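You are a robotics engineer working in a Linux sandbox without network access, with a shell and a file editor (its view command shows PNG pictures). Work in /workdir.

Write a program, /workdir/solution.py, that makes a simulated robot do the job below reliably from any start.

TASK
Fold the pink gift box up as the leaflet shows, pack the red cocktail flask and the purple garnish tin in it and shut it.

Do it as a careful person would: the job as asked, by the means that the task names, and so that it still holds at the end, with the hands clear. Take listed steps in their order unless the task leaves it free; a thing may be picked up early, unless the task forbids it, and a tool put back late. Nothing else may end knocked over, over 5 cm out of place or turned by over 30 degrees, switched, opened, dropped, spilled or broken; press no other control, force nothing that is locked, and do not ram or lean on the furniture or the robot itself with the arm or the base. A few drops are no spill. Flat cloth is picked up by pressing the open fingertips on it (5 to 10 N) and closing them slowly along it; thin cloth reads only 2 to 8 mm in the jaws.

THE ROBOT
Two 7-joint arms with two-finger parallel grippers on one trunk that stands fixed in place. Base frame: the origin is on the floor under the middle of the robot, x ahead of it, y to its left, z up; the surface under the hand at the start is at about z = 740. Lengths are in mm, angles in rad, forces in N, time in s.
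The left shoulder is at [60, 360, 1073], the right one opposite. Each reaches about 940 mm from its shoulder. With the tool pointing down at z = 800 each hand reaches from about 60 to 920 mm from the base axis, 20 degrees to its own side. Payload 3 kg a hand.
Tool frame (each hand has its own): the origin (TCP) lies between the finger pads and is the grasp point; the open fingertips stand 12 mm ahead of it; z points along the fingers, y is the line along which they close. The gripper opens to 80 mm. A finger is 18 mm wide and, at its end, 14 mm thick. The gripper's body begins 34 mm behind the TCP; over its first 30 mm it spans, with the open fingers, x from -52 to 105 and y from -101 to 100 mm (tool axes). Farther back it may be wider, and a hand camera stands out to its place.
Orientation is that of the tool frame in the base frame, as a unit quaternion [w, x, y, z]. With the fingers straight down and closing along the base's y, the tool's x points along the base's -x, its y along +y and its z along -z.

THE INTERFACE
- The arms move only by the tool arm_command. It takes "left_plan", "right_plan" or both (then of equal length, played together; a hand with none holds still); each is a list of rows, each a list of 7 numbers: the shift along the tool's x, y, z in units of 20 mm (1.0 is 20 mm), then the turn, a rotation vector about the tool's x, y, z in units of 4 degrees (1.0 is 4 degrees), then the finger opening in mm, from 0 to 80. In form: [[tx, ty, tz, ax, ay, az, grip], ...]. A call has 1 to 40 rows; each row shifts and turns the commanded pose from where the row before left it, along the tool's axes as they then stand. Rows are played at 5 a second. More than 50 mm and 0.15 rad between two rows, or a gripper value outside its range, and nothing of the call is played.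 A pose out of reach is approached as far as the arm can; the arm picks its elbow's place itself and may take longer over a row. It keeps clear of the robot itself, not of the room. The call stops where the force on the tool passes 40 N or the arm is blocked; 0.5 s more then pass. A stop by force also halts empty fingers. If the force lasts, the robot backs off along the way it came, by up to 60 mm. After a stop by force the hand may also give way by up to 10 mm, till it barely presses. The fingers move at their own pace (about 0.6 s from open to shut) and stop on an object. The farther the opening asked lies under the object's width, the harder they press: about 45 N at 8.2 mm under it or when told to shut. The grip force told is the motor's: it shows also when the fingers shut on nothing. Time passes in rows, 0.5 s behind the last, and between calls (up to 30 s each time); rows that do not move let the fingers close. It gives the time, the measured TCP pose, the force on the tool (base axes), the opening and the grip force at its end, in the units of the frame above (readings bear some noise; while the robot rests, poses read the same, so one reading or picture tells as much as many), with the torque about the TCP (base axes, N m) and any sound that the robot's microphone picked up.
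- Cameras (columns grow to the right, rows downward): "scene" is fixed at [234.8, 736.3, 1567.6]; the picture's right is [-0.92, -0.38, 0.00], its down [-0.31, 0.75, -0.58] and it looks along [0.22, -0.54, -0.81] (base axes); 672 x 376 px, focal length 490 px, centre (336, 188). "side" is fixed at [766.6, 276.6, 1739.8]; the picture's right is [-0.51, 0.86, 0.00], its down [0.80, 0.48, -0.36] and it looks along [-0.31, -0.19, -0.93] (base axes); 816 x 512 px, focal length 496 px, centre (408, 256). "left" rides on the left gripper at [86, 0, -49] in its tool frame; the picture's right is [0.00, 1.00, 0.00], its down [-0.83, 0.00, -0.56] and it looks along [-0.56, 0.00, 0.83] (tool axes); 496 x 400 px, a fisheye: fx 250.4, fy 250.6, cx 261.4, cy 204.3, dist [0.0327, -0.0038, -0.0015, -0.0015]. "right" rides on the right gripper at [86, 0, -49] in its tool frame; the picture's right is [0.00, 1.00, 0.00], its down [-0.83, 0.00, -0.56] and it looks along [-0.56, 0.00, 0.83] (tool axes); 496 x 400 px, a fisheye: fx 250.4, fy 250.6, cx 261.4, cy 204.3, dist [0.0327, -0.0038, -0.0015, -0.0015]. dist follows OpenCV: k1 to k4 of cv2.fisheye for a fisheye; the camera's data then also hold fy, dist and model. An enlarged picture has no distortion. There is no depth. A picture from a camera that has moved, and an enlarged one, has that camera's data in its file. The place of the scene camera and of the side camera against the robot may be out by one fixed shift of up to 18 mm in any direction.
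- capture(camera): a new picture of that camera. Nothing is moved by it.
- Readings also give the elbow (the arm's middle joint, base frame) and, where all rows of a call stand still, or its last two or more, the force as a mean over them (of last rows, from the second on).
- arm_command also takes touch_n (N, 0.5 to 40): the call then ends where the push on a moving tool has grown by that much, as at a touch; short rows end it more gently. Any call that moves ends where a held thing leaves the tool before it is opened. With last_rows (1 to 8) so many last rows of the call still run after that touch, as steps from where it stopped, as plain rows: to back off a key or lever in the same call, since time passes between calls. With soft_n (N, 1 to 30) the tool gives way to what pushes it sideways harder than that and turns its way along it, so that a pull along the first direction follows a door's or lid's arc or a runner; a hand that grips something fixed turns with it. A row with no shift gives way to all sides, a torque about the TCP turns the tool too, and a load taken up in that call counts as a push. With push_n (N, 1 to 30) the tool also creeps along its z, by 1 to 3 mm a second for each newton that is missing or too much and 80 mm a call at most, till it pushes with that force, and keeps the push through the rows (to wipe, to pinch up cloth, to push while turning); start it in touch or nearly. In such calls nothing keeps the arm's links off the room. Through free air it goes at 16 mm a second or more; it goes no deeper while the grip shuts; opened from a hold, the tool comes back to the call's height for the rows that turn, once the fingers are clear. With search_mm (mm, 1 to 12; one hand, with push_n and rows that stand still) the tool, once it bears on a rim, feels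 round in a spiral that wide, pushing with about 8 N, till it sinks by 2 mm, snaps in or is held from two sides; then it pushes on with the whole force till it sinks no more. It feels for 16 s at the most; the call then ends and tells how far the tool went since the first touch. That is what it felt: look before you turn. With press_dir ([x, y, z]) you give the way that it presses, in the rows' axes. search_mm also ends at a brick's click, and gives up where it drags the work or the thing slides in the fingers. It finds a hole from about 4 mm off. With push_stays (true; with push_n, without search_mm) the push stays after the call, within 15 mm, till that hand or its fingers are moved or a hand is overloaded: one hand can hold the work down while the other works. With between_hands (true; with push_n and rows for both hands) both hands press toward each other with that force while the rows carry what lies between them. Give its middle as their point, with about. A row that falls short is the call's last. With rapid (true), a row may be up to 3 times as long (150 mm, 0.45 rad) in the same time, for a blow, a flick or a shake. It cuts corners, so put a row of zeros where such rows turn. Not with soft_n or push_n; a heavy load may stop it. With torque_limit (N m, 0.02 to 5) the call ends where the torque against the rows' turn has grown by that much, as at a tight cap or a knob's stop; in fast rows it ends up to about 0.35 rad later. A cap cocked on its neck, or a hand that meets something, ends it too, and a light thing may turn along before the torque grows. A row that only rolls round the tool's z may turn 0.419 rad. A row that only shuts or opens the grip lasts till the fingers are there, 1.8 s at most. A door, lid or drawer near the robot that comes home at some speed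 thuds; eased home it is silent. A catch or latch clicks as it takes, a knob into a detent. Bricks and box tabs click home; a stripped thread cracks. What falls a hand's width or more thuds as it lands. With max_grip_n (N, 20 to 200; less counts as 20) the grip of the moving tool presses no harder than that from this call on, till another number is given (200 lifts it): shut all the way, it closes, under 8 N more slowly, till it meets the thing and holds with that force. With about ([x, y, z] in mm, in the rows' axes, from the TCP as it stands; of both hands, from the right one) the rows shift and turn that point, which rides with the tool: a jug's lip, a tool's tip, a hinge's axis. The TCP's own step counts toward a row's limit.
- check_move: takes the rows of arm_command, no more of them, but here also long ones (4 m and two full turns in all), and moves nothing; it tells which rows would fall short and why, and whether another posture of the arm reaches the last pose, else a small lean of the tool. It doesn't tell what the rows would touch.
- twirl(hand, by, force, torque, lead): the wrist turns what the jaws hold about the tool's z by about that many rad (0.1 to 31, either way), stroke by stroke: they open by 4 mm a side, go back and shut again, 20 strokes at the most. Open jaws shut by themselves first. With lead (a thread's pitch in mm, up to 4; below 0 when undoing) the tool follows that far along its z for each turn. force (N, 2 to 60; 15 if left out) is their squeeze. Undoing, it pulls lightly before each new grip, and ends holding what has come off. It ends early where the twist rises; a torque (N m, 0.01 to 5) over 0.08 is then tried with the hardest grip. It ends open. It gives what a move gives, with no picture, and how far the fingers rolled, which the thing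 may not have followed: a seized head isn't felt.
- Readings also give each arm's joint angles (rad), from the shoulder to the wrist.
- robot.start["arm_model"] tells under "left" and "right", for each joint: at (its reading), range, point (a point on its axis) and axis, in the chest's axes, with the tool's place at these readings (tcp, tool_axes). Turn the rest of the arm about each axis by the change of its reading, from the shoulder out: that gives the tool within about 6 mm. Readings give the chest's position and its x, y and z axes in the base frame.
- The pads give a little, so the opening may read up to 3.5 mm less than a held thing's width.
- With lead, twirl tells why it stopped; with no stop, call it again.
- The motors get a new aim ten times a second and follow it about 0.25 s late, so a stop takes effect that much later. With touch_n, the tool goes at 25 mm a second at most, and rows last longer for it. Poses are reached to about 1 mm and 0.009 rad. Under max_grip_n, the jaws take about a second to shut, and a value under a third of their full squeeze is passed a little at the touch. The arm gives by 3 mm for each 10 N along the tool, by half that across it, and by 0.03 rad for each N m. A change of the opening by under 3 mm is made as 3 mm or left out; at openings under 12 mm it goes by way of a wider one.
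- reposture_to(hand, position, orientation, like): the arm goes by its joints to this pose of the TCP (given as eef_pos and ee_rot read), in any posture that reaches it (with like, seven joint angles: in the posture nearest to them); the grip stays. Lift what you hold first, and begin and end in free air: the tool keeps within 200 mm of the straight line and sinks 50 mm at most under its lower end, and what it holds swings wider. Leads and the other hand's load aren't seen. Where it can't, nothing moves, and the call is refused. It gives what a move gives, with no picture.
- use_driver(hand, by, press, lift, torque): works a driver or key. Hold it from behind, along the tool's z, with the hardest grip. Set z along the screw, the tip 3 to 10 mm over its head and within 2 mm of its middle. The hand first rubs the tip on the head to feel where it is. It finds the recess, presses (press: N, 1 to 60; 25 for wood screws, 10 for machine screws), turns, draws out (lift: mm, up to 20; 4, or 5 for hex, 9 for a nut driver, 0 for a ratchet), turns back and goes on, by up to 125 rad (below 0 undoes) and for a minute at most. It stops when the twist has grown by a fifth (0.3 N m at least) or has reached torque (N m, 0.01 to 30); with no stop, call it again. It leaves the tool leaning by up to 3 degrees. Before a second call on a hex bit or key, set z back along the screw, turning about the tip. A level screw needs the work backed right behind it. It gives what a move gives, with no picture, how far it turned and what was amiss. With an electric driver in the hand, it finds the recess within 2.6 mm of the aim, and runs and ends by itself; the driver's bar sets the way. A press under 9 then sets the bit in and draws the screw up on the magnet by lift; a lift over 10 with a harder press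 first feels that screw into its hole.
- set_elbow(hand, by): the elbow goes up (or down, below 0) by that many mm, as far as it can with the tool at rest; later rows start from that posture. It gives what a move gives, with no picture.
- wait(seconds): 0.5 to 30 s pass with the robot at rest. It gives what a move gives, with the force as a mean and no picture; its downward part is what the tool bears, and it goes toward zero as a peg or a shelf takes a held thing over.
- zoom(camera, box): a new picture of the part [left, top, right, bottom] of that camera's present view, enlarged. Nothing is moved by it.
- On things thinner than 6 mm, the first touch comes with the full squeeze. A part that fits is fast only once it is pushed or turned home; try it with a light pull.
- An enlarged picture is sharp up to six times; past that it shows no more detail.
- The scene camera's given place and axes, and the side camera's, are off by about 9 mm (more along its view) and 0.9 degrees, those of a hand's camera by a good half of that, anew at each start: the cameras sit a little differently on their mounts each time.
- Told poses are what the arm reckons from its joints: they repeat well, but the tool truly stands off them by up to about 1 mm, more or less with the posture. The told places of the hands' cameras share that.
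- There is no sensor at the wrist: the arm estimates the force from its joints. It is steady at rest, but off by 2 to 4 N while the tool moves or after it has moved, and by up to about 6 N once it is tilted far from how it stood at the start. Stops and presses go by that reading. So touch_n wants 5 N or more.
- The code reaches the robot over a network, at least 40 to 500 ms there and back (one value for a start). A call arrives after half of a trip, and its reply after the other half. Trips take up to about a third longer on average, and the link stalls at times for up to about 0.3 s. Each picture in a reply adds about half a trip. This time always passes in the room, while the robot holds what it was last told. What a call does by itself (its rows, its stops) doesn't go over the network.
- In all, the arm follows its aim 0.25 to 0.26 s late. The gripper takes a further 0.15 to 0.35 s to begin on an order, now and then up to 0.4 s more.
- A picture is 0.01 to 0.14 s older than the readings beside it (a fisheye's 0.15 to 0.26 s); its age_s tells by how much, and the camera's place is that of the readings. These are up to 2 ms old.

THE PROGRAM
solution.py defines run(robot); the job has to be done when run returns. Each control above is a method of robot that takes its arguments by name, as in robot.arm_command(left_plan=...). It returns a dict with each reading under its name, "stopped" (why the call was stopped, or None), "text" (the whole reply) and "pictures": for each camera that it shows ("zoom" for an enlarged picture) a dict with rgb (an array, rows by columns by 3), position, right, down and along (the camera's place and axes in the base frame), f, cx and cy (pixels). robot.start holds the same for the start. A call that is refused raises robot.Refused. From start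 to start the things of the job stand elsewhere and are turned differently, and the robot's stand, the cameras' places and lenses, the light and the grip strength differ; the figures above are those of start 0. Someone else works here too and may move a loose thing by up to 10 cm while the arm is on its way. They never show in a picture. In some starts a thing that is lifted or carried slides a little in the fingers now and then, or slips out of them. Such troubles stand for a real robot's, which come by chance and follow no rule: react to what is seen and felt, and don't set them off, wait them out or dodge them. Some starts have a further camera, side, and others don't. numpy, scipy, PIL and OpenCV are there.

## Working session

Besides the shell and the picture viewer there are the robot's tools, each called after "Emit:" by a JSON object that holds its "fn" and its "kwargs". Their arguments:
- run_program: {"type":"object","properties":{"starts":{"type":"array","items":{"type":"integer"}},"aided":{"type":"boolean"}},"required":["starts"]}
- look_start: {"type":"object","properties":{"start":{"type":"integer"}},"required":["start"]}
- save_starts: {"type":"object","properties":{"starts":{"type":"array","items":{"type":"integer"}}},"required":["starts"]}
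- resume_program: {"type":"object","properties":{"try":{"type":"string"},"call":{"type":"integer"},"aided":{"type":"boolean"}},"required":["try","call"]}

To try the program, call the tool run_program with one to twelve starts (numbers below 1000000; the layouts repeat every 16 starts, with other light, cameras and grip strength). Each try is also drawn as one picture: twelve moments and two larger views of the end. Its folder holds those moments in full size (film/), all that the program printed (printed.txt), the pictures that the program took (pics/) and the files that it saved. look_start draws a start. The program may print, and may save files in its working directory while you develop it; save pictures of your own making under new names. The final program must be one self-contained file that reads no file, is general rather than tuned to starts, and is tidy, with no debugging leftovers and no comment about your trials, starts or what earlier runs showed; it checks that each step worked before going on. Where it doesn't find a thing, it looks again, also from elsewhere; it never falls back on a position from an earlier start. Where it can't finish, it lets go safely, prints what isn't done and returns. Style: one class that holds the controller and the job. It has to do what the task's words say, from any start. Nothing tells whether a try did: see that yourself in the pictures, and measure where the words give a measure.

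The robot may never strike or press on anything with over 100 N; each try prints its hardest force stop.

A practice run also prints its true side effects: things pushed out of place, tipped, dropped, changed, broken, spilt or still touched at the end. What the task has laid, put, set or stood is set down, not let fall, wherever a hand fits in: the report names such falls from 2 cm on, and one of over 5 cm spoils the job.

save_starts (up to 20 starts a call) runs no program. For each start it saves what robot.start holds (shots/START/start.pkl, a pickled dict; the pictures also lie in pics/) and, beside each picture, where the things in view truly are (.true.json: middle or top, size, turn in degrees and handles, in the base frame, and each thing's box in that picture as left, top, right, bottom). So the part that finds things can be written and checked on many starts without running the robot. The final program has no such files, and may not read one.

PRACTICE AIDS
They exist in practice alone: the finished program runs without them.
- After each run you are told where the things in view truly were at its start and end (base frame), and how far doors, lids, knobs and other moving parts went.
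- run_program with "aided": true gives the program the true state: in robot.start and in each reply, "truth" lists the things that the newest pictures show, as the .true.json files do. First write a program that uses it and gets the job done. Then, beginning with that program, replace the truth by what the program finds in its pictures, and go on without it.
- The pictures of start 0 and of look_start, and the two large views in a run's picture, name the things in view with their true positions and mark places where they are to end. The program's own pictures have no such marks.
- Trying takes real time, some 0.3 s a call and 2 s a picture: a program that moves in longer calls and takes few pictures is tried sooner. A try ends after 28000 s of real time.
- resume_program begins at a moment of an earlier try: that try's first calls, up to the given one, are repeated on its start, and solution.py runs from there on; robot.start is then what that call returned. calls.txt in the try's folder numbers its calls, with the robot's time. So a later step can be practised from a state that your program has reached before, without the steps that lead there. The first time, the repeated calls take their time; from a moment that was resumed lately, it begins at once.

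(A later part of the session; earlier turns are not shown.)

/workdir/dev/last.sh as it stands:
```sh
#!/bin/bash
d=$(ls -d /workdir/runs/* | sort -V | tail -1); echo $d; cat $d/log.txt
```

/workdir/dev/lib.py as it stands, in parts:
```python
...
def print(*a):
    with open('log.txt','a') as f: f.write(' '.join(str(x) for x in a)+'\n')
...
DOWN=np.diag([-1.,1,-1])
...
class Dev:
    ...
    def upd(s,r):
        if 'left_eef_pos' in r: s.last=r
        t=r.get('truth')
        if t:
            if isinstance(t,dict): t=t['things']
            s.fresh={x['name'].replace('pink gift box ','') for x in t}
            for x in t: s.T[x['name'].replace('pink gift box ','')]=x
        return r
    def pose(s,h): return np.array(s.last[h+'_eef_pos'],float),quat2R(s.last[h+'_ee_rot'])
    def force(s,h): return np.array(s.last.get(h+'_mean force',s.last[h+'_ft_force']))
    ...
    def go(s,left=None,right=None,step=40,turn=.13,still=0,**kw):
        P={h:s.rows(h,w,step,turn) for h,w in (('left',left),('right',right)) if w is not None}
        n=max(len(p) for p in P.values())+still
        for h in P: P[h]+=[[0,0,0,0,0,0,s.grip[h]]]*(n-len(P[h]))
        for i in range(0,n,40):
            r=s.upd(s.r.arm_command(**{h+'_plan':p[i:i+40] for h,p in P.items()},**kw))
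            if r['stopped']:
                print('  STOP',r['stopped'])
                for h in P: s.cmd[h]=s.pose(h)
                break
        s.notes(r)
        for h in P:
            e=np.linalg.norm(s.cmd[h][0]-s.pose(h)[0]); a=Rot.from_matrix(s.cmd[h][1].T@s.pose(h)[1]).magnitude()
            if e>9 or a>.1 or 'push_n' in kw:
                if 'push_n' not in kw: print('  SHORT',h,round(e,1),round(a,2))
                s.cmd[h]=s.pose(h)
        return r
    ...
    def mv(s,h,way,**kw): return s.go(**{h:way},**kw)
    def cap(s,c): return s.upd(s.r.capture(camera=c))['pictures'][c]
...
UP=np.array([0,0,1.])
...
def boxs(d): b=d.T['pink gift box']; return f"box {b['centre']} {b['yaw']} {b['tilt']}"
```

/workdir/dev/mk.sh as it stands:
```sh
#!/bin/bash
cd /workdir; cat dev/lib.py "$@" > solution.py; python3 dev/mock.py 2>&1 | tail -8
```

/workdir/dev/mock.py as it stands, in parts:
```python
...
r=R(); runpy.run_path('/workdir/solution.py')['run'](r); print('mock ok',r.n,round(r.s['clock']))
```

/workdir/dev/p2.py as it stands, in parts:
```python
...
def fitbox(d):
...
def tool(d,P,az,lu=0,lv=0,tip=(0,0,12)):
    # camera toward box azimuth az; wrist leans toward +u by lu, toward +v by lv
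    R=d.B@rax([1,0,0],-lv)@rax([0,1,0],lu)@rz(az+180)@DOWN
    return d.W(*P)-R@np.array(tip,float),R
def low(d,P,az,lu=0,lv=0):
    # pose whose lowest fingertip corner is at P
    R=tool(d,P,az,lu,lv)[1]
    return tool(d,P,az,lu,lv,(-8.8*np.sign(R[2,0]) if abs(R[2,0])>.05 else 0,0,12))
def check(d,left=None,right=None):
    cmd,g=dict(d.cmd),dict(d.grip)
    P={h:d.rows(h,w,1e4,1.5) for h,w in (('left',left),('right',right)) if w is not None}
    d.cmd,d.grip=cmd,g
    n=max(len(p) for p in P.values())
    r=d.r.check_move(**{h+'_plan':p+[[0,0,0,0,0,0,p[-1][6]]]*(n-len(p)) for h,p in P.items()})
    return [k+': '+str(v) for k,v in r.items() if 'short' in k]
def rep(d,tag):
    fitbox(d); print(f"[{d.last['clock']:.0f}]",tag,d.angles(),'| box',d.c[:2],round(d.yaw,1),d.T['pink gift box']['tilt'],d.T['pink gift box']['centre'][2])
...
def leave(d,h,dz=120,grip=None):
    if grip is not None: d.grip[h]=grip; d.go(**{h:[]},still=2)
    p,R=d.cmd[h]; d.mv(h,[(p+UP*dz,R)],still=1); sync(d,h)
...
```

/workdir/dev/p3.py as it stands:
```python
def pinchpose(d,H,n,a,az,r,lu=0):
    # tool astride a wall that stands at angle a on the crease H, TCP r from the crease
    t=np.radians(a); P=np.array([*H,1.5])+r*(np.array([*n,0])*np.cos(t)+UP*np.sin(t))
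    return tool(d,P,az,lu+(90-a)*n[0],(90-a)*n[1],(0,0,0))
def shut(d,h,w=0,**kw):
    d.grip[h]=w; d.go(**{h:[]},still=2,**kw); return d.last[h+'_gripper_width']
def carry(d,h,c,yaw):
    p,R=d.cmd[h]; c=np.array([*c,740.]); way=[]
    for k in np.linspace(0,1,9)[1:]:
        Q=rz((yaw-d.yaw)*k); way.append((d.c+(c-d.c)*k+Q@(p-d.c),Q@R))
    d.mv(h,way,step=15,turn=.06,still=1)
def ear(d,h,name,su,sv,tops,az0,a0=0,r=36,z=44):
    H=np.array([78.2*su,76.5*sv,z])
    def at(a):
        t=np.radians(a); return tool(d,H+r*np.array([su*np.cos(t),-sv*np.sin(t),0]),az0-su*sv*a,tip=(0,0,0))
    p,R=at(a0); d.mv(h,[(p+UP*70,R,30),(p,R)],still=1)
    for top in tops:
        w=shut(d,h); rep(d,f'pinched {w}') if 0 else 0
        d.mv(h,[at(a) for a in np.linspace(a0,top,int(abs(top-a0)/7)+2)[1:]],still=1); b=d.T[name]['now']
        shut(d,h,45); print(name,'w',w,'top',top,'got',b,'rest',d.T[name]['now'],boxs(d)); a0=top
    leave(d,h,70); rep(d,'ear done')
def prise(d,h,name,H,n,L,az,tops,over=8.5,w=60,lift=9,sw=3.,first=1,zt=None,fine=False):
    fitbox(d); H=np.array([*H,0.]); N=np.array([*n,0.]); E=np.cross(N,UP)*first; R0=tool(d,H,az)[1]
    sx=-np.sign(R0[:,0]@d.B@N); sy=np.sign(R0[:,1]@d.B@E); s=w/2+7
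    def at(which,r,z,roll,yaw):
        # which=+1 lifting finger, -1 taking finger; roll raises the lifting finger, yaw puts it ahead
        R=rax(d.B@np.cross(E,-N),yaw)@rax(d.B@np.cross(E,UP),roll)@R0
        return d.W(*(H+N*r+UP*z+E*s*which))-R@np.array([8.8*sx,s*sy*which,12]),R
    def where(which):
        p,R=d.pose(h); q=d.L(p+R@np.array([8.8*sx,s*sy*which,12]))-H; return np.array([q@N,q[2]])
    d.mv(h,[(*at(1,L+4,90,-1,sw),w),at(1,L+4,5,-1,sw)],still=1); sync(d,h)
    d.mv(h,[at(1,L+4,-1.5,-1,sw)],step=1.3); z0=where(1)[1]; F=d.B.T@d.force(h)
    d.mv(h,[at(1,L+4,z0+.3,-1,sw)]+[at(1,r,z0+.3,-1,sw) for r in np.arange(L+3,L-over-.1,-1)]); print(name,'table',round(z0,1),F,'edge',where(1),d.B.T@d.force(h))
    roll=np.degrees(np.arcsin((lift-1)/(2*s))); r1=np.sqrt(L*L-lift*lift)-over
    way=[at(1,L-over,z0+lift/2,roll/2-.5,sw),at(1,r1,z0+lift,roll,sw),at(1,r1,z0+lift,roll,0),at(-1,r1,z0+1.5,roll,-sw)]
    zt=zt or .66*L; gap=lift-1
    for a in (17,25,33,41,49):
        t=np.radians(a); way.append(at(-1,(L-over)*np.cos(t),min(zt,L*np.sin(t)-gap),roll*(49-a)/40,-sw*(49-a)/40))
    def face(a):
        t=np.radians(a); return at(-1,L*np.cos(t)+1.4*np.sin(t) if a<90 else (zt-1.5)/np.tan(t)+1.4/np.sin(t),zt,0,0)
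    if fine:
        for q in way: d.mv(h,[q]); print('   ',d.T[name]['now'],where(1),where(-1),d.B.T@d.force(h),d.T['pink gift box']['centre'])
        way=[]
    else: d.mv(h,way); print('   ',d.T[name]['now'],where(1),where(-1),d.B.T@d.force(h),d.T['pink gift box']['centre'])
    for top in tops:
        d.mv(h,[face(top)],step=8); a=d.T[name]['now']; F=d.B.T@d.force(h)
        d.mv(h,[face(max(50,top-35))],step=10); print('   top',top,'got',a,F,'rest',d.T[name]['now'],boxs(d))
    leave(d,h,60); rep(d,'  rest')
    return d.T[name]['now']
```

```bash
cd /workdir
cat >> dev/p3.py <<'EOF'
def press(d,h,want,zero,first):
    # want: force on the tool (box axes)
    p,R=d.cmd[h]; sh=np.array([60,360 if h=='left' else -360,0])-p; sh[2]=0; sh/=np.linalg.norm(sh)
    d.mv(h,[(p-UP*first+sh*first*.4,R)],step=1.2,still=1)
    for k in range(4):
        F=d.force(h)-zero; e=d.B@np.array(want)-F; print('   press',d.B.T@F,d.B.T@(d.pose(h)[0]-d.cmd[h][0]),d.T['pink gift box']['centre'])
        if np.abs(e).max()<2.5: break
        p,R=d.cmd[h]; d.mv(h,[(p-e*.35+sh*e[2]*.14,R)],step=1.2,still=1)
def hold(d,h,P,az,lu=0,want=(0,0,26),w=80):
    d.mv(h,[(*low(d,(*P,110),az,lu),w),low(d,(*P,8),az,lu)],still=1); zero=d.force(h)
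    d.mv(h,[low(d,(*P,2.5),az,lu)],step=1.4)
    press(d,h,want,zero,7); rep(d,'held')
def clamp(d,h,u,az,lu,want,a0):
    H=(u,76.5); r=53+2-(46*np.cos(np.radians(lu))-32*abs(np.sin(np.radians(lu))))+12*np.cos(np.radians(lu))
    d.mv(h,[(*pinchpose(d,H,(0,1),90,az,130,lu),70),pinchpose(d,H,(0,1),90,az,r,lu)],still=1); zero=d.force(h)
    print('clamp r',r,shut(d,h),d.last[h+'_finger_force']); rep(d,'clamped')
    press(d,h,want,zero,6); rep(d,'pressed')
EOF
sed -i 's/if e>9 or a>.1 or/if e>16 or a>.1 or/' dev/lib.py
sed -i 's/tops,over=8.5,w=60,lift=9/tops,over=5.5,w=60,lift=7/' dev/p3.py
cat > dev/e10.py <<'EOF'
def run(robot):
    d=Dev(robot); d.cap('left'); rep(d,'start')
    d.mv('left',[([450,380,1000],DOWN)])
    hold(d,'right',(-30,-55),0,-35,(0,-4,26))
    if prise(d,'left','right side',(20,76.5),(0,1),53,90,[80,90,100])<60: return
    d.upd(d.r.wait(seconds=10)); rep(d,'later')
    d.mv('left',[tool(d,(120,150,200),90)])
    leave(d,'right'); d.mv('right',[([450,-250,1000],DOWN)])
    a=d.T['right side']['now']
    d.mv('left',[(*pinchpose(d,(0,76.5),(0,1),a,0,110),40),pinchpose(d,(0,76.5),(0,1),a,0,43)],still=1)
    print('pinch',shut(d,'left')); rep(d,'pinched')
    carry(d,'left',(560,190),90); rep(d,'carried')
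    leave(d,'left',100,40); d.cap('left'); rep(d,'left')
    d.mv('left',[tool(d,(200,0,200),90)])
    a=d.T['right side']['now']
    for lu in (0,-10,-20,-30):
      for az in (180,):
        print(lu,az,check(d,right=[pinchpose(d,(-30,76.5),(0,1),90,az,120,lu),pinchpose(d,(-30,76.5),(0,1),90,az,30,lu)],left=[d.cmd['left']]*2+[tool(d,(20,-140,100),90),tool(d,(20,-140,0),90),tool(d,(20,-65,36),90)]))
EOF
dev/mk.sh dev/p2.py dev/p3.py dev/e10.py
```

```text
mock ok 19 41
```

Emit:
{"fn": "run_program", "kwargs": {"starts": [10], "aided": true}}

```text
start 10: the program ran to its end; ended at 34 s after 20 calls; force stops 0; side effects: gift box is still touched; gift box left side is still touched; picture: runs/020_start10/film.png
truly, at the start (base frame, mm): pink gift box middle [651.0, 149.0, 741.0], turned -165.0 degrees; red cocktail flask middle [637.0, -246.0, 749.0], turned -106.0 degrees; pink gift box inside top [651.0, 147.0, 743.0], turned -165.0 degrees; purple garnish tin middle [806.0, -267.0, 748.0], turned 112.0 degrees; pink gift box right front ear middle [524.0, 226.0, 741.0], turned to -0.0 degrees (shut 90.0, open 0.0); pink gift box wall top middle [615.0, 282.0, 741.0], turned to -0.0 degrees (shut 90.0, open 0.0); pink gift box front wall middle [623.0, 253.0, 741.0], turned to -0.0 degrees (shut 90.0, open 0.0); pink gift box inner wall middle [607.0, 311.0, 741.0], turned to -0.0 degrees (shut 90.0, open 0.0); pink gift box right side middle [551.0, 122.0, 741.0], turned to -0.0 degrees (shut 90.0, open 0.0); pink gift box left front ear middle [723.0, 279.0, 741.0], turned to -0.0 degrees (shut 90.0, open 0.0); pink gift box right lid wing middle [617.0, -82.0, 741.0], turned to 0.0 degrees (shut 90.0, open 0.0); pink gift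 box lid flap middle [731.0, -150.0, 741.0], turned to 0.0 degrees (shut 90.0, open 0.0); pink gift box left side middle [751.0, 176.0, 741.0], turned to -0.0 degrees (shut 90.0, open 0.0); pink gift box right back ear middle [579.0, 18.0, 741.0], turned to 0.0 degrees (shut 90.0, open 0.0); pink gift box lid middle [706.0, -55.0, 741.0], turned to 0.0 degrees (shut 90.0, open 0.0); pink gift box back wall middle [679.0, 44.0, 741.0], turned to -0.0 degrees (shut 90.0, open 0.0)
truly, at the end (base frame, mm): pink gift box middle [652.0, 149.0, 741.0], turned -165.0 degrees; red cocktail flask middle [637.0, -246.0, 749.0], turned -106.0 degrees; pink gift box inside top [652.0, 147.0, 743.0], turned -165.0 degrees; purple garnish tin middle [806.0, -267.0, 748.0], turned 112.0 degrees; pink gift box left side middle [751.0, 175.0, 741.0], turned to 0.0 degrees (shut 90.0, open 0.0); pink gift box right side middle [560.0, 125.0, 761.0], turned to 46.0 degrees (shut 90.0, open 0.0); pink gift box left back ear middle [778.0, 71.0, 742.0], turned to 0.1 degrees (shut 90.0, open 0.0); pink gift box back wall middle [679.0, 44.0, 742.0], turned to 0.1 degrees (shut 90.0, open 0.0); pink gift box right front ear middle [533.0, 229.0, 761.0], turned to -0.0 degrees (shut 90.0, open 0.0); pink gift box left front ear middle [724.0, 279.0, 742.0], turned to 0.0 degrees (shut 90.0, open 0.0); pink gift box front wall middle [624.0, 254.0, 742.0], turned to 0.0 degrees (shut 90.0, open 0.0); pink gift box right back ear middle [587.0, 21.0, 761.0], turned to 0.0 degrees (shut 90.0, open 0.0); pink gift box wall top middle [617.0, 282.0, 742.0], turned to 0.0 degrees (shut 90.0, open 0.0); pink gift box left lid wing middle [795.0, -36.0, 742.0], turned to 0.0 degrees (shut 90.0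, open 0.0); pink gift box lid middle [705.0, -56.0, 742.0], turned to -0.1 degrees (shut 90.0, open 0.0); pink gift box inner wall middle [609.0, 311.0, 742.0], turned to -0.0 degrees (shut 90.0, open 0.0)
truly, parts that move: pink gift box right front ear turns from 90 (shut) to 0 (open) degrees: -0 at the start, -0 to -0 on the way, -0 at the end; pink gift box wall top turns from 90 (shut) to 0 (open) degrees: -0 at the start, -0 to -0 on the way, 0 at the end; pink gift box front wall turns from 90 (shut) to 0 (open) degrees: -0 at the start, -0 to -0 on the way, 0 at the end; pink gift box inner wall turns from 90 (shut) to 0 (open) degrees: -0 at the start, -0 to -0 on the way, -0 at the end; pink gift box right side turns from 90 (shut) to 0 (open) degrees: -0 at the start, -0 to 95.6 on the way, 46 at the end; pink gift box left front ear turns from 90 (shut) to 0 (open) degrees: -0 at the start, -0 to -0 on the way, 0 at the end; pink gift box right lid wing turns from 90 (shut) to 0 (open) degrees: 0 at the start, 0 to 0 on the way, 0 at the end; pink gift box lid flap turns from 90 (shut) to 0 (open) degrees: 0 at the start, 0 to 0 on the way, 0 at the end
```

```bash
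cd /workdir && dev/last.sh | cut -c1-260
```

```text
/workdir/runs/020_start10
[0] start bw=-0 fw=-0 iw=-0 lfe=-0 ls=-0 l=0 lf=0 rbe=0 rfe=-0 rlw=0 rs=-0 wt=-0 | box [651.  148.9] 105.1 0 741.0
   press [ 2.9 -3.4 12.6] [ 1.1 -2.   7.7] [651.0, 148.0, 741.0]
   press [ 3.2 -6.8 19.4] [ 0.5 -3.3 12.3] [650.0, 148.0, 741.0]
   press [-0.3 -0.6 24. ] [-0.3 -3.2 14.5] [650.0, 148.0, 741.0]
   press [ 3.1 -9.1 22.9] [-0.3 -4.7 15.2] [650.0, 148.0, 741.0]
  SHORT right 16.6 0.01
[14] held bw=0 fw=0 iw=-0 lbe=0 lfe=0 llw=0 ls=0 l=-0 lf=0 rbe=0 rfe=-0 rlw=0 rs=0 wt=0 | box [650.1 148.1] 105.0 0 741.0
right side table 0.5 [0.8 2.6 3.8] edge [51.7  0.6] [-0.4  9.7  1.1]
    48.2 [34.1 35.3] [34.4 34.7] [ 0.9 11.   5.4] [652.0, 149.0, 741.0]
   top 80 got 77.8 [2.3 3.3 2.5] rest 48.4 box [652.0, 149.0, 741.0] -165.0 0
   top 90 got 87.8 [-0.7  2.9  5.4] rest 53.4 box [652.0, 149.0, 741.0] -165.0 0
   top 100 got 95.6 [0.4 4.7 1.7] rest 63.3 box [652.0, 149.0, 741.0] -165.0 0
[34]   rest bw=0 fw=0 iw=-0 lbe=0 lfe=0 llw=0 ls=0 l=-0 lf=0 rbe=0 rfe=-0 rlw=0 rs=46 wt=0 | box [651.8 148.9] 104.7 0 741.0
```

```bash
cd /workdir
cat > dev/e11.py <<'EOF'
def run(robot):
    d=Dev(robot); d.cap('left'); rep(d,'start'); name='right side'; h='left'
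    d.mv('left',[tool(d,(120,150,150),90)])
    leave(d,'right',100); hold(d,'right',(-175,0),180,-10,(0,0,20))
    def face(a,r=42):
        t=np.radians(a); return tool(d,(0,76.5+r*np.cos(t)+1.4*np.sin(t),1.5+r*np.sin(t)-1.4*np.cos(t)),90,tip=(-8.8,0,12))
    def out(): d.mv(h,[tool(d,(0,135,80),90),tool(d,(0,135,25),90)])
    d.mv(h,[(*tool(d,(0,135,100),90),20)])
    for top,dw in ((92,0),(92,5),(92,25),(120,0),(120,10),(140,0),(160,0),(160,10),(172,0)):
        d.mv(h,[tool(d,(0,135,30),90)]); zero=d.force(h); fitbox(d)
        d.mv(h,[face(a) for a in np.linspace(60,top,int((top-60)/10)+2)]); a=d.T[name]['now']; F=d.force(h)-zero
        if dw: d.upd(d.r.wait(seconds=dw))
        F2=d.force(h)-zero
        d.mv(h,[face(a) for a in np.linspace(top,60,int((top-60)/15)+2)]+[tool(d,(0,140,30),90)]); r=d.T[name]['now']
        d.upd(d.r.wait(seconds=4))
        print('top',top,'dwell',dw,'got',a,'F',d.B.T@F,d.B.T@F2,'rest',r,d.T[name]['now'],boxs(d))
EOF
dev/mk.sh dev/p2.py dev/p3.py dev/e11.py
```

```text
mock ok 37 72
```

Emit:
{"fn": "resume_program", "kwargs": {"try": "020_start10", "call": 20, "aided": true}}

```text
start 10: the program ran to its end; ended at 194 s after 49 calls; force stops 0; side effects: gift box lid is still touched; picture: runs/021_start10/film.png
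truly, at the start (base frame, mm): pink gift box middle [651.0, 149.0, 741.0], turned -165.0 degrees; red cocktail flask middle [637.0, -246.0, 749.0], turned -106.0 degrees; pink gift box inside top [651.0, 147.0, 743.0], turned -165.0 degrees; purple garnish tin middle [806.0, -267.0, 748.0], turned 112.0 degrees; pink gift box right front ear middle [524.0, 226.0, 741.0], turned to -0.0 degrees (shut 90.0, open 0.0); pink gift box wall top middle [615.0, 282.0, 741.0], turned to -0.0 degrees (shut 90.0, open 0.0); pink gift box front wall middle [623.0, 253.0, 741.0], turned to -0.0 degrees (shut 90.0, open 0.0); pink gift box inner wall middle [607.0, 311.0, 741.0], turned to -0.0 degrees (shut 90.0, open 0.0); pink gift box right side middle [551.0, 122.0, 741.0], turned to -0.0 degrees (shut 90.0, open 0.0); pink gift box left front ear middle [723.0, 279.0, 741.0], turned to -0.0 degrees (shut 90.0, open 0.0); pink gift box right lid wing middle [617.0, -82.0, 741.0], turned to 0.0 degrees (shut 90.0, open 0.0); pink gift box lid flap middle [731.0, -150.0, 741.0], turned to 0.0 degrees (shut 90.0, open 0.0); pink gift box left side middle [751.0, 176.0, 741.0], turned to -0.0 degrees (shut 90.0, open 0.0); pink gift box right back ear middle [579.0, 18.0, 741.0], turned to 0.0 degrees (shut 90.0, open 0.0); pink gift box lid middle [706.0, -55.0, 741.0], turned to 0.0 degrees (shut 90.0, open 0.0); pink gift box back wall middle [679.0, 44.0, 741.0], turned to -0.0 degrees (shut 90.0, open 0.0)
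truly, at the end (base frame, mm): pink gift box middle [671.0, 146.0, 742.0], turned -171.0 degrees; red cocktail flask middle [637.0, -246.0, 749.0], turned -106.0 degrees; pink gift box inside top [671.0, 144.0, 743.0], turned -171.0 degrees; purple garnish tin middle [806.0, -267.0, 748.0], turned 112.0 degrees; pink gift box lid middle [703.0, -63.0, 741.0], turned to 0.1 degrees (shut 90.0, open 0.0); pink gift box back wall middle [688.0, 38.0, 741.0], turned to -0.1 degrees (shut 90.0, open 0.0); pink gift box right side middle [595.0, 134.0, 768.0], turned to 89.8 degrees (shut 90.0, open 0.0); pink gift box right back ear middle [602.0, 28.0, 768.0], turned to -18.6 degrees (shut 90.0, open 0.0); pink gift box right lid wing middle [612.0, -81.0, 742.0], turned to 0.4 degrees (shut 90.0, open 0.0); pink gift box left lid wing middle [795.0, -53.0, 742.0], turned to 0.2 degrees (shut 90.0, open 0.0); pink gift box left back ear middle [789.0, 55.0, 742.0], turned to 0.1 degrees (shut 90.0, open 0.0); pink gift box right front ear middle [570.0, 237.0, 768.0], turned to -18.4 degrees (shut 90.0, open 0.0); pink gift box lid flap middle [718.0, -160.0, 742.0], turned to 0.1 degrees (shut 90.0, open 0.0); pink gift box front wall middle [655.0, 253.0, 742.0], turned to 0.1 degrees (shut 90.0, open 0.0); pink gift box left side middle [773.0, 161.0, 742.0], turned to 0.1 degrees (shut 90.0, open 0.0); pink gift box wall top middle [650.0, 282.0, 742.0], turned to 0.0 degrees (shut 90.0, open 0.0)
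truly, parts that move: pink gift box right front ear turns from 90 (shut) to 0 (open) degrees: -0 at the start, -39.6 to -0 on the way, -18.4 at the end; pink gift box wall top turns from 90 (shut) to 0 (open) degrees: -0 at the start, -0 to -0 on the way, 0 at the end; pink gift box front wall turns from 90 (shut) to 0 (open) degrees: -0 at the start, -0 to 0.1 on the way, 0.1 at the end; pink gift box inner wall turns from 90 (shut) to 0 (open) degrees: -0 at the start, -0 to -0 on the way, -0 at the end; pink gift box right side turns from 90 (shut) to 0 (open) degrees: -0 at the start, -0 to 151.2 on the way, 89.8 at the end; pink gift box left front ear turns from 90 (shut) to 0 (open) degrees: -0 at the start, -0 to -0 on the way, 0 at the end; pink gift box right lid wing turns from 90 (shut) to 0 (open) degrees: 0 at the start, 0 to 0.4 on the way, 0.4 at the end; pink gift box lid flap turns from 90 (shut) to 0 (open) degrees: 0 at the start, 0 to 0.1 on the way, 0.1 at the end
```

```bash
cd /workdir && dev/last.sh | cut -c1-260
```

```text
/workdir/runs/021_start10
[34] start bw=0 fw=0 iw=-0 lbe=0 lfe=0 llw=0 ls=0 l=-0 rbe=0 rfe=-0 rs=46 wt=0 | box [651.8 148.9] 104.7 0 741.0
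  SHORT right 16.5 0.01
   press [ 1.5 -1.8 11.8] [ 0.8 -2.4  7.5] [650.0, 148.0, 742.0]
   press [-0.7 -0.  17.5] [ 0.6 -2.9 10.2] [650.0, 148.0, 742.0]
   press [ 1.9 -1.4 18.5] [ 0.9 -3.2 11.1] [650.0, 148.0, 742.0]
[50] held bw=-0 fw=0 iw=0 lbe=0 lfe=0 llw=0 ls=0 l=0 lf=0 rbe=0 rfe=-0 rlw=0 rs=46 wt=0 | box [649.7 148. ] 104.8 0 742.0
top 92 dwell 0 got 89.6 F [-4.3  3.2  0.6] [-4.3  3.2  0.6] rest 46.9 46.9 box [652.0, 148.0, 742.0] -166.0 0
top 92 dwell 5 got 90.0 F [1.6 1.4 1.1] [2.  1.6 0.5] rest 49.4 49.4 box [654.0, 148.0, 742.0] -166.0 0
top 92 dwell 25 got 89.9 F [-0.5  1.   0.9] [-0.4  0.9  0.9] rest 49.9 49.9 box [655.0, 148.0, 742.0] -167.0 0
top 120 dwell 0 got 118.7 F [-2.8  3.1  1. ] [-2.8  3.1  1. ] rest 59.5 59.5 box [656.0, 148.0, 742.0] -167.0 0
top 120 dwell 10 got 119.2 F [-0.7  3.9  1.6] [-1.6  3.1  2.2] rest 70.4 70.4 box [656.0, 148.0, 742.0] -167.0 0
top 140 dwell 0 got 137.7 F [1.  6.4 4.3] [1.  6.4 4.3] rest 74.7 74.7 box [656.0, 148.0, 742.0] -167.0 0
top 160 dwell 0 got 142.8 F [ 8.  15.5 26.3] [ 8.  15.5 26.3] rest 79.1 79.1 box [660.0, 147.0, 742.0] -168.0 0
top 160 dwell 10 got 142.6 F [ 6.4 17.7 23.7] [ 2.2  6.7 13.5] rest 89.8 89.8 box [665.0, 147.0, 742.0] -170.0 0
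top 172 dwell 0 got 149.8 F [ 6.6 13.9 30.8] [ 6.6 13.9 30.8] rest 89.8 89.8 box [671.0, 146.0, 742.0] -171.0 0
```

```bash
cd /workdir
cat > dev/p4.py <<'EOF'
class Fail(Exception): pass
_go=Dev.go
def _go2(s,*a,**k):
    r=_go(s,*a,**k)
    if (r['stopped'] and 'touch_n' not in k) or 'out of reach' in r['text']: raise Fail(r['stopped'] or 'short')
    return r
Dev.go=_go2
def wait(d,t): d.upd(d.r.wait(seconds=t))
def press(d,h,N,zero):
    p,R=d.cmd[h]; sh=np.array([60,360 if h=='left' else -360,0])-p; sh[2]=0; way=-UP+.28*sh/np.linalg.norm(sh); dz=6
    for k in range(3):
        d.mv(h,[(p+way*dz,R)],step=1.2,still=1); F=d.force(h)-zero; e=d.pose(h)[0]-d.cmd[h][0]
        print('   press',round(dz,1),d.B.T@F,d.B.T@e,d.T['pink gift box']['centre'])
        if F[2]>N-3: break
        dz+=min(8,(N-F[2])*.5)
def leave(d,h,dz=120,grip=None):
    if grip is not None: d.grip[h]=grip; d.go(**{h:[]},still=2)
    p,R=d.cmd[h]; d.mv(h,[(d.pose(h)[0],R),(d.pose(h)[0]+UP*dz,R)],still=1)
def hold(d,h,P,az,lu=0,N=25,w=80):
    d.mv(h,[(*low(d,(*P,120),az,lu),w),low(d,(*P,8),az,lu)],still=1); zero=d.force(h)
    d.mv(h,[low(d,(*P,2.5),az,lu)],step=1.4)
    press(d,h,N,zero); rep(d,'held')
def grab(d,h,u,az,lu=0,r=38,sv=1):
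    H=(u,76.5*sv); n=(0,sv); a=np.radians(d.T['right side' if sv>0 else 'left side']['now']); w=min(80,53*abs(np.cos(a))+30); off=d.B@np.array([0,sv*53*np.cos(a)/2,0])
    p,R=pinchpose(d,H,n,90,az,r,lu)
    d.mv(h,[(p+off+UP*90,R,w),(p+off,R)],still=1); zero=d.force(h)
    d.mv(h,[(p+off*(1-k/5),R,w*(1-k/5)) for k in range(1,6)],still=2); print('grab',d.last[h+'_gripper_width'],d.last[h+'_finger_force']); rep(d,'grabbed'); return zero
def push_ear(d,h,name,su,sv,az,top=150,dwell=7,z=22):
    fitbox(d); a=np.radians(d.T['right side' if sv>0 else 'left side']['now']); H=np.array([78.2*su,sv*(76.5+35/np.tan(a)),z]); R=tool(d,H,az)[1]
    def at(a,gap=0):
        t=np.radians(a); e=np.array([su*np.cos(t),-sv*np.sin(t),0]); n=np.array([su*np.sin(t),sv*np.cos(t),0]); m=R.T@d.B@n
        return tool(d,H+e*38+n*(1.4+gap+8.8*abs(m[0])+14.3*abs(m[1])),az)
    p,R=at(0,8); d.mv(h,[(p+UP*70,R,0),(p,R)])
    d.mv(h,[at(a) for a in np.linspace(0,top,13)]); b=d.T[name]['now']; wait(d,dwell)
    d.mv(h,[at(a) for a in np.linspace(top,70,5)]); leave(d,h,70); rep(d,f'{name} got {b}')
EOF
python3 - <<'EOF'
s=open('/workdir/dev/p3.py').read()
s=s.replace("""    for top in tops:
        d.mv(h,[face(top)],step=8); a=d.T[name]['now']; F=d.B.T@d.force(h)
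        d.mv(h,[face(max(50,top-35))],step=10); print('   top',top,'got',a,F,'rest',d.T[name]['now'],boxs(d))
    leave(d,h,60); rep(d,'  rest')
""","""    if d.T[name]['now']<20: raise Fail('prise')
    def over_(a,r=L-11,du=0):
        t=np.radians(a); p,R=at(-1,r*np.cos(t)+1.4*np.sin(t),1.5+r*np.sin(t)-1.4*np.cos(t),0,0); return p+d.B@E*du,R
    if tops:
        top,dw=tops; way=[face(min(top,90))]+[over_(a,du=slide*min(1,(a-90)/20)) for a in np.arange(100,top+1,5)]
        d.mv(h,way,step=8); a=d.T[name]['now']; F=d.B.T@d.force(h); wait(d,dw)
        d.mv(h,[over_(a,du=slide) for a in np.arange(top,95,-15)]+[(face(.75*top-30)[0]+d.B@E*slide,face(90)[1])],step=12); print('   top',top,'got',a,F,'rest',d.T[name]['now'],boxs(d))
        leave(d,h,60); rep(d,'  rest')
""").replace("zt=None,fine=False):","zt=None,fine=False,slide=0):")
open('/workdir/dev/p3.py','w').write(s)
EOF
cat > dev/e10.py <<'EOF'
def s1(d):
    d.mv('left',[([450,380,1000],DOWN)])
    hold(d,'right',(-30,-15),0,-30)
    prise(d,'left','right side',(20,76.5),(0,1),53,90,(82,4))
    d.mv('left',[tool(d,(120,150,200),90)])
    leave(d,'right'); d.mv('right',[([450,-250,1000],DOWN)])
def s2(d):
    grab(d,'left',0,0,r=50)
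    carry(d,'left',(560,190),90); rep(d,'carried')
    d.mv('left',[pinchpose(d,(0,76.5),(0,1),a,0,50) for a in np.linspace(90,127,7)]); rep(d,'over'); wait(d,8)
    d.mv('left',[pinchpose(d,(0,76.5),(0,1),a,0,50) for a in np.linspace(127,90,5)])
    leave(d,'left',100,50); d.cap('left'); rep(d,'left')
    d.mv('left',[tool(d,(200,0,200),90)])
def s3(d):
    for lu in (0,-8):
      for uw in (20,40):
        print(lu,uw,check(d,right=[pinchpose(d,(-45,76.5),(0,1),90,180,120,lu),pinchpose(d,(-45,76.5),(0,1),90,180,40,lu)],left=[d.cmd['left']]*2+[tool(d,(uw,-140,100),90),tool(d,(uw,-140,0),90),tool(d,(uw,-85,36),90),tool(d,(uw+30,-55,30),90)]))
    z=grab(d,'right',-45,180,-8,40); press(d,'right',15,z); rep(d,'clamped')
    prise(d,'left','left side',(25,-76.5),(0,-1),53,90,(135,8),w=40,first=-1,slide=0)
def run(robot):
    d=Dev(robot); d.cap('left'); rep(d,'start')
    try: s1(d); s2(d); s3(d)
    except Fail as e: print('FAIL',e)
EOF
dev/mk.sh dev/p2.py dev/p3.py dev/p4.py dev/e10.py
```

```text
mock ok 10 25
```

Emit:
{"fn": "run_program", "kwargs": {"starts": [10], "aided": true}}

```text
start 10: the program ran to its end; ended at 20 s after 11 calls; force stops 0; side effects: gift box is still touched; gift box right side is still touched; picture: runs/022_start10/film.png
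truly, at the start (base frame, mm): pink gift box middle [651.0, 149.0, 741.0], turned -165.0 degrees; red cocktail flask middle [637.0, -246.0, 749.0], turned -106.0 degrees; pink gift box inside top [651.0, 147.0, 743.0], turned -165.0 degrees; purple garnish tin middle [806.0, -267.0, 748.0], turned 112.0 degrees; pink gift box right front ear middle [524.0, 226.0, 741.0], turned to -0.0 degrees (shut 90.0, open 0.0); pink gift box wall top middle [615.0, 282.0, 741.0], turned to -0.0 degrees (shut 90.0, open 0.0); pink gift box front wall middle [623.0, 253.0, 741.0], turned to -0.0 degrees (shut 90.0, open 0.0); pink gift box inner wall middle [607.0, 311.0, 741.0], turned to -0.0 degrees (shut 90.0, open 0.0); pink gift box right side middle [551.0, 122.0, 741.0], turned to -0.0 degrees (shut 90.0, open 0.0); pink gift box left front ear middle [723.0, 279.0, 741.0], turned to -0.0 degrees (shut 90.0, open 0.0); pink gift box right lid wing middle [617.0, -82.0, 741.0], turned to 0.0 degrees (shut 90.0, open 0.0); pink gift box lid flap middle [731.0, -150.0, 741.0], turned to 0.0 degrees (shut 90.0, open 0.0); pink gift box left side middle [751.0, 176.0, 741.0], turned to -0.0 degrees (shut 90.0, open 0.0); pink gift box right back ear middle [579.0, 18.0, 741.0], turned to 0.0 degrees (shut 90.0, open 0.0); pink gift box lid middle [706.0, -55.0, 741.0], turned to 0.0 degrees (shut 90.0, open 0.0); pink gift box back wall middle [679.0, 44.0, 741.0], turned to -0.0 degrees (shut 90.0, open 0.0)
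truly, at the end (base frame, mm): pink gift box middle [652.0, 149.0, 741.0], turned -165.0 degrees; red cocktail flask middle [637.0, -246.0, 749.0], turned -106.0 degrees; pink gift box inside top [652.0, 147.0, 743.0], turned -165.0 degrees; purple garnish tin middle [806.0, -267.0, 748.0], turned 112.0 degrees; pink gift box right side middle [552.0, 123.0, 742.0], turned to 1.4 degrees (shut 90.0, open 0.0); pink gift box back wall middle [679.0, 44.0, 741.0], turned to 0.1 degrees (shut 90.0, open 0.0); pink gift box left side middle [752.0, 175.0, 741.0], turned to 0.1 degrees (shut 90.0, open 0.0); pink gift box right front ear middle [525.0, 227.0, 742.0], turned to 0.0 degrees (shut 90.0, open 0.0); pink gift box left back ear middle [779.0, 70.0, 741.0], turned to 0.1 degrees (shut 90.0, open 0.0); pink gift box right back ear middle [579.0, 19.0, 742.0], turned to 0.1 degrees (shut 90.0, open 0.0); pink gift box front wall middle [625.0, 253.0, 742.0], turned to -0.0 degrees (shut 90.0, open 0.0); pink gift box left front ear middle [725.0, 279.0, 742.0], turned to -0.0 degrees (shut 90.0, open 0.0); pink gift box wall top middle [617.0, 282.0, 742.0], turned to -0.0 degrees (shut 90.0, open 0.0); pink gift box lid middle [705.0, -56.0, 742.0], turned to -0.1 degrees (shut 90.0, open 0.0); pink gift box inner wall middle [610.0, 311.0, 742.0], turned to -0.0 degrees (shut 90.0, open 0.0); pink gift box left lid wing middle [795.0, -36.0, 742.0], turned to -0.0 degrees (shut 90.0, open 0.0)
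truly, parts that move: pink gift box right front ear turns from 90 (shut) to 0 (open) degrees: -0 at the start, -0 to -0 on the way, 0 at the end; pink gift box wall top turns from 90 (shut) to 0 (open) degrees: -0 at the start, -0 to -0 on the way, -0 at the end; pink gift box front wall turns from 90 (shut) to 0 (open) degrees: -0 at the start, -0 to -0 on the way, -0 at the end; pink gift box inner wall turns from 90 (shut) to 0 (open) degrees: -0 at the start, -0 to -0 on the way, -0 at the end; pink gift box right side turns from 90 (shut) to 0 (open) degrees: -0 at the start, -0 to 1.4 on the way, 1.4 at the end; pink gift box left front ear turns from 90 (shut) to 0 (open) degrees: -0 at the start, -0 to -0 on the way, -0 at the end; pink gift box right lid wing turns from 90 (shut) to 0 (open) degrees: 0 at the start, 0 to 0 on the way, 0 at the end; pink gift box lid flap turns from 90 (shut) to 0 (open) degrees: 0 at the start, 0 to 0 on the way, 0 at the end
```

```bash
cd /workdir && dev/last.sh | cut -c1-260
```

```text
/workdir/runs/022_start10
[0] start bw=-0 fw=-0 iw=-0 lfe=-0 ls=-0 l=0 lf=0 rbe=0 rfe=-0 rlw=0 rs=-0 wt=-0 | box [651.  148.9] 105.1 0 741.0
   press 6 [ 2.  -0.6 12.3] [ 0.4 -1.2  6.8] [651.0, 149.0, 741.0]
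   press 12.4 [ 3.3 -1.9 21. ] [ 1.  -2.8 13.1] [651.0, 149.0, 741.0]
   press 14.4 [ 3.2 -0.4 24.7] [ 1.3 -3.3 15.1] [651.0, 149.0, 741.0]
[12] held bw=0 fw=-0 iw=-0 lbe=0 lfe=-0 llw=0 ls=0 l=-0 lf=0 rbe=0 rfe=-0 rlw=0 rs=0 wt=-0 | box [651.  148.9] 105.1 0 741.0
right side table 0.5 [-0.2  0.6  1.8] edge [51.7  1.5] [-0.5  8.7 -0.1]
  NOTE left hand out of reach, approached as far as the arm can: row 3 (row 3: the arm would meet the other arm; short by 2.0 mm and 0.052 rad)
  SHORT left 38.6 0.04
FAIL short
```

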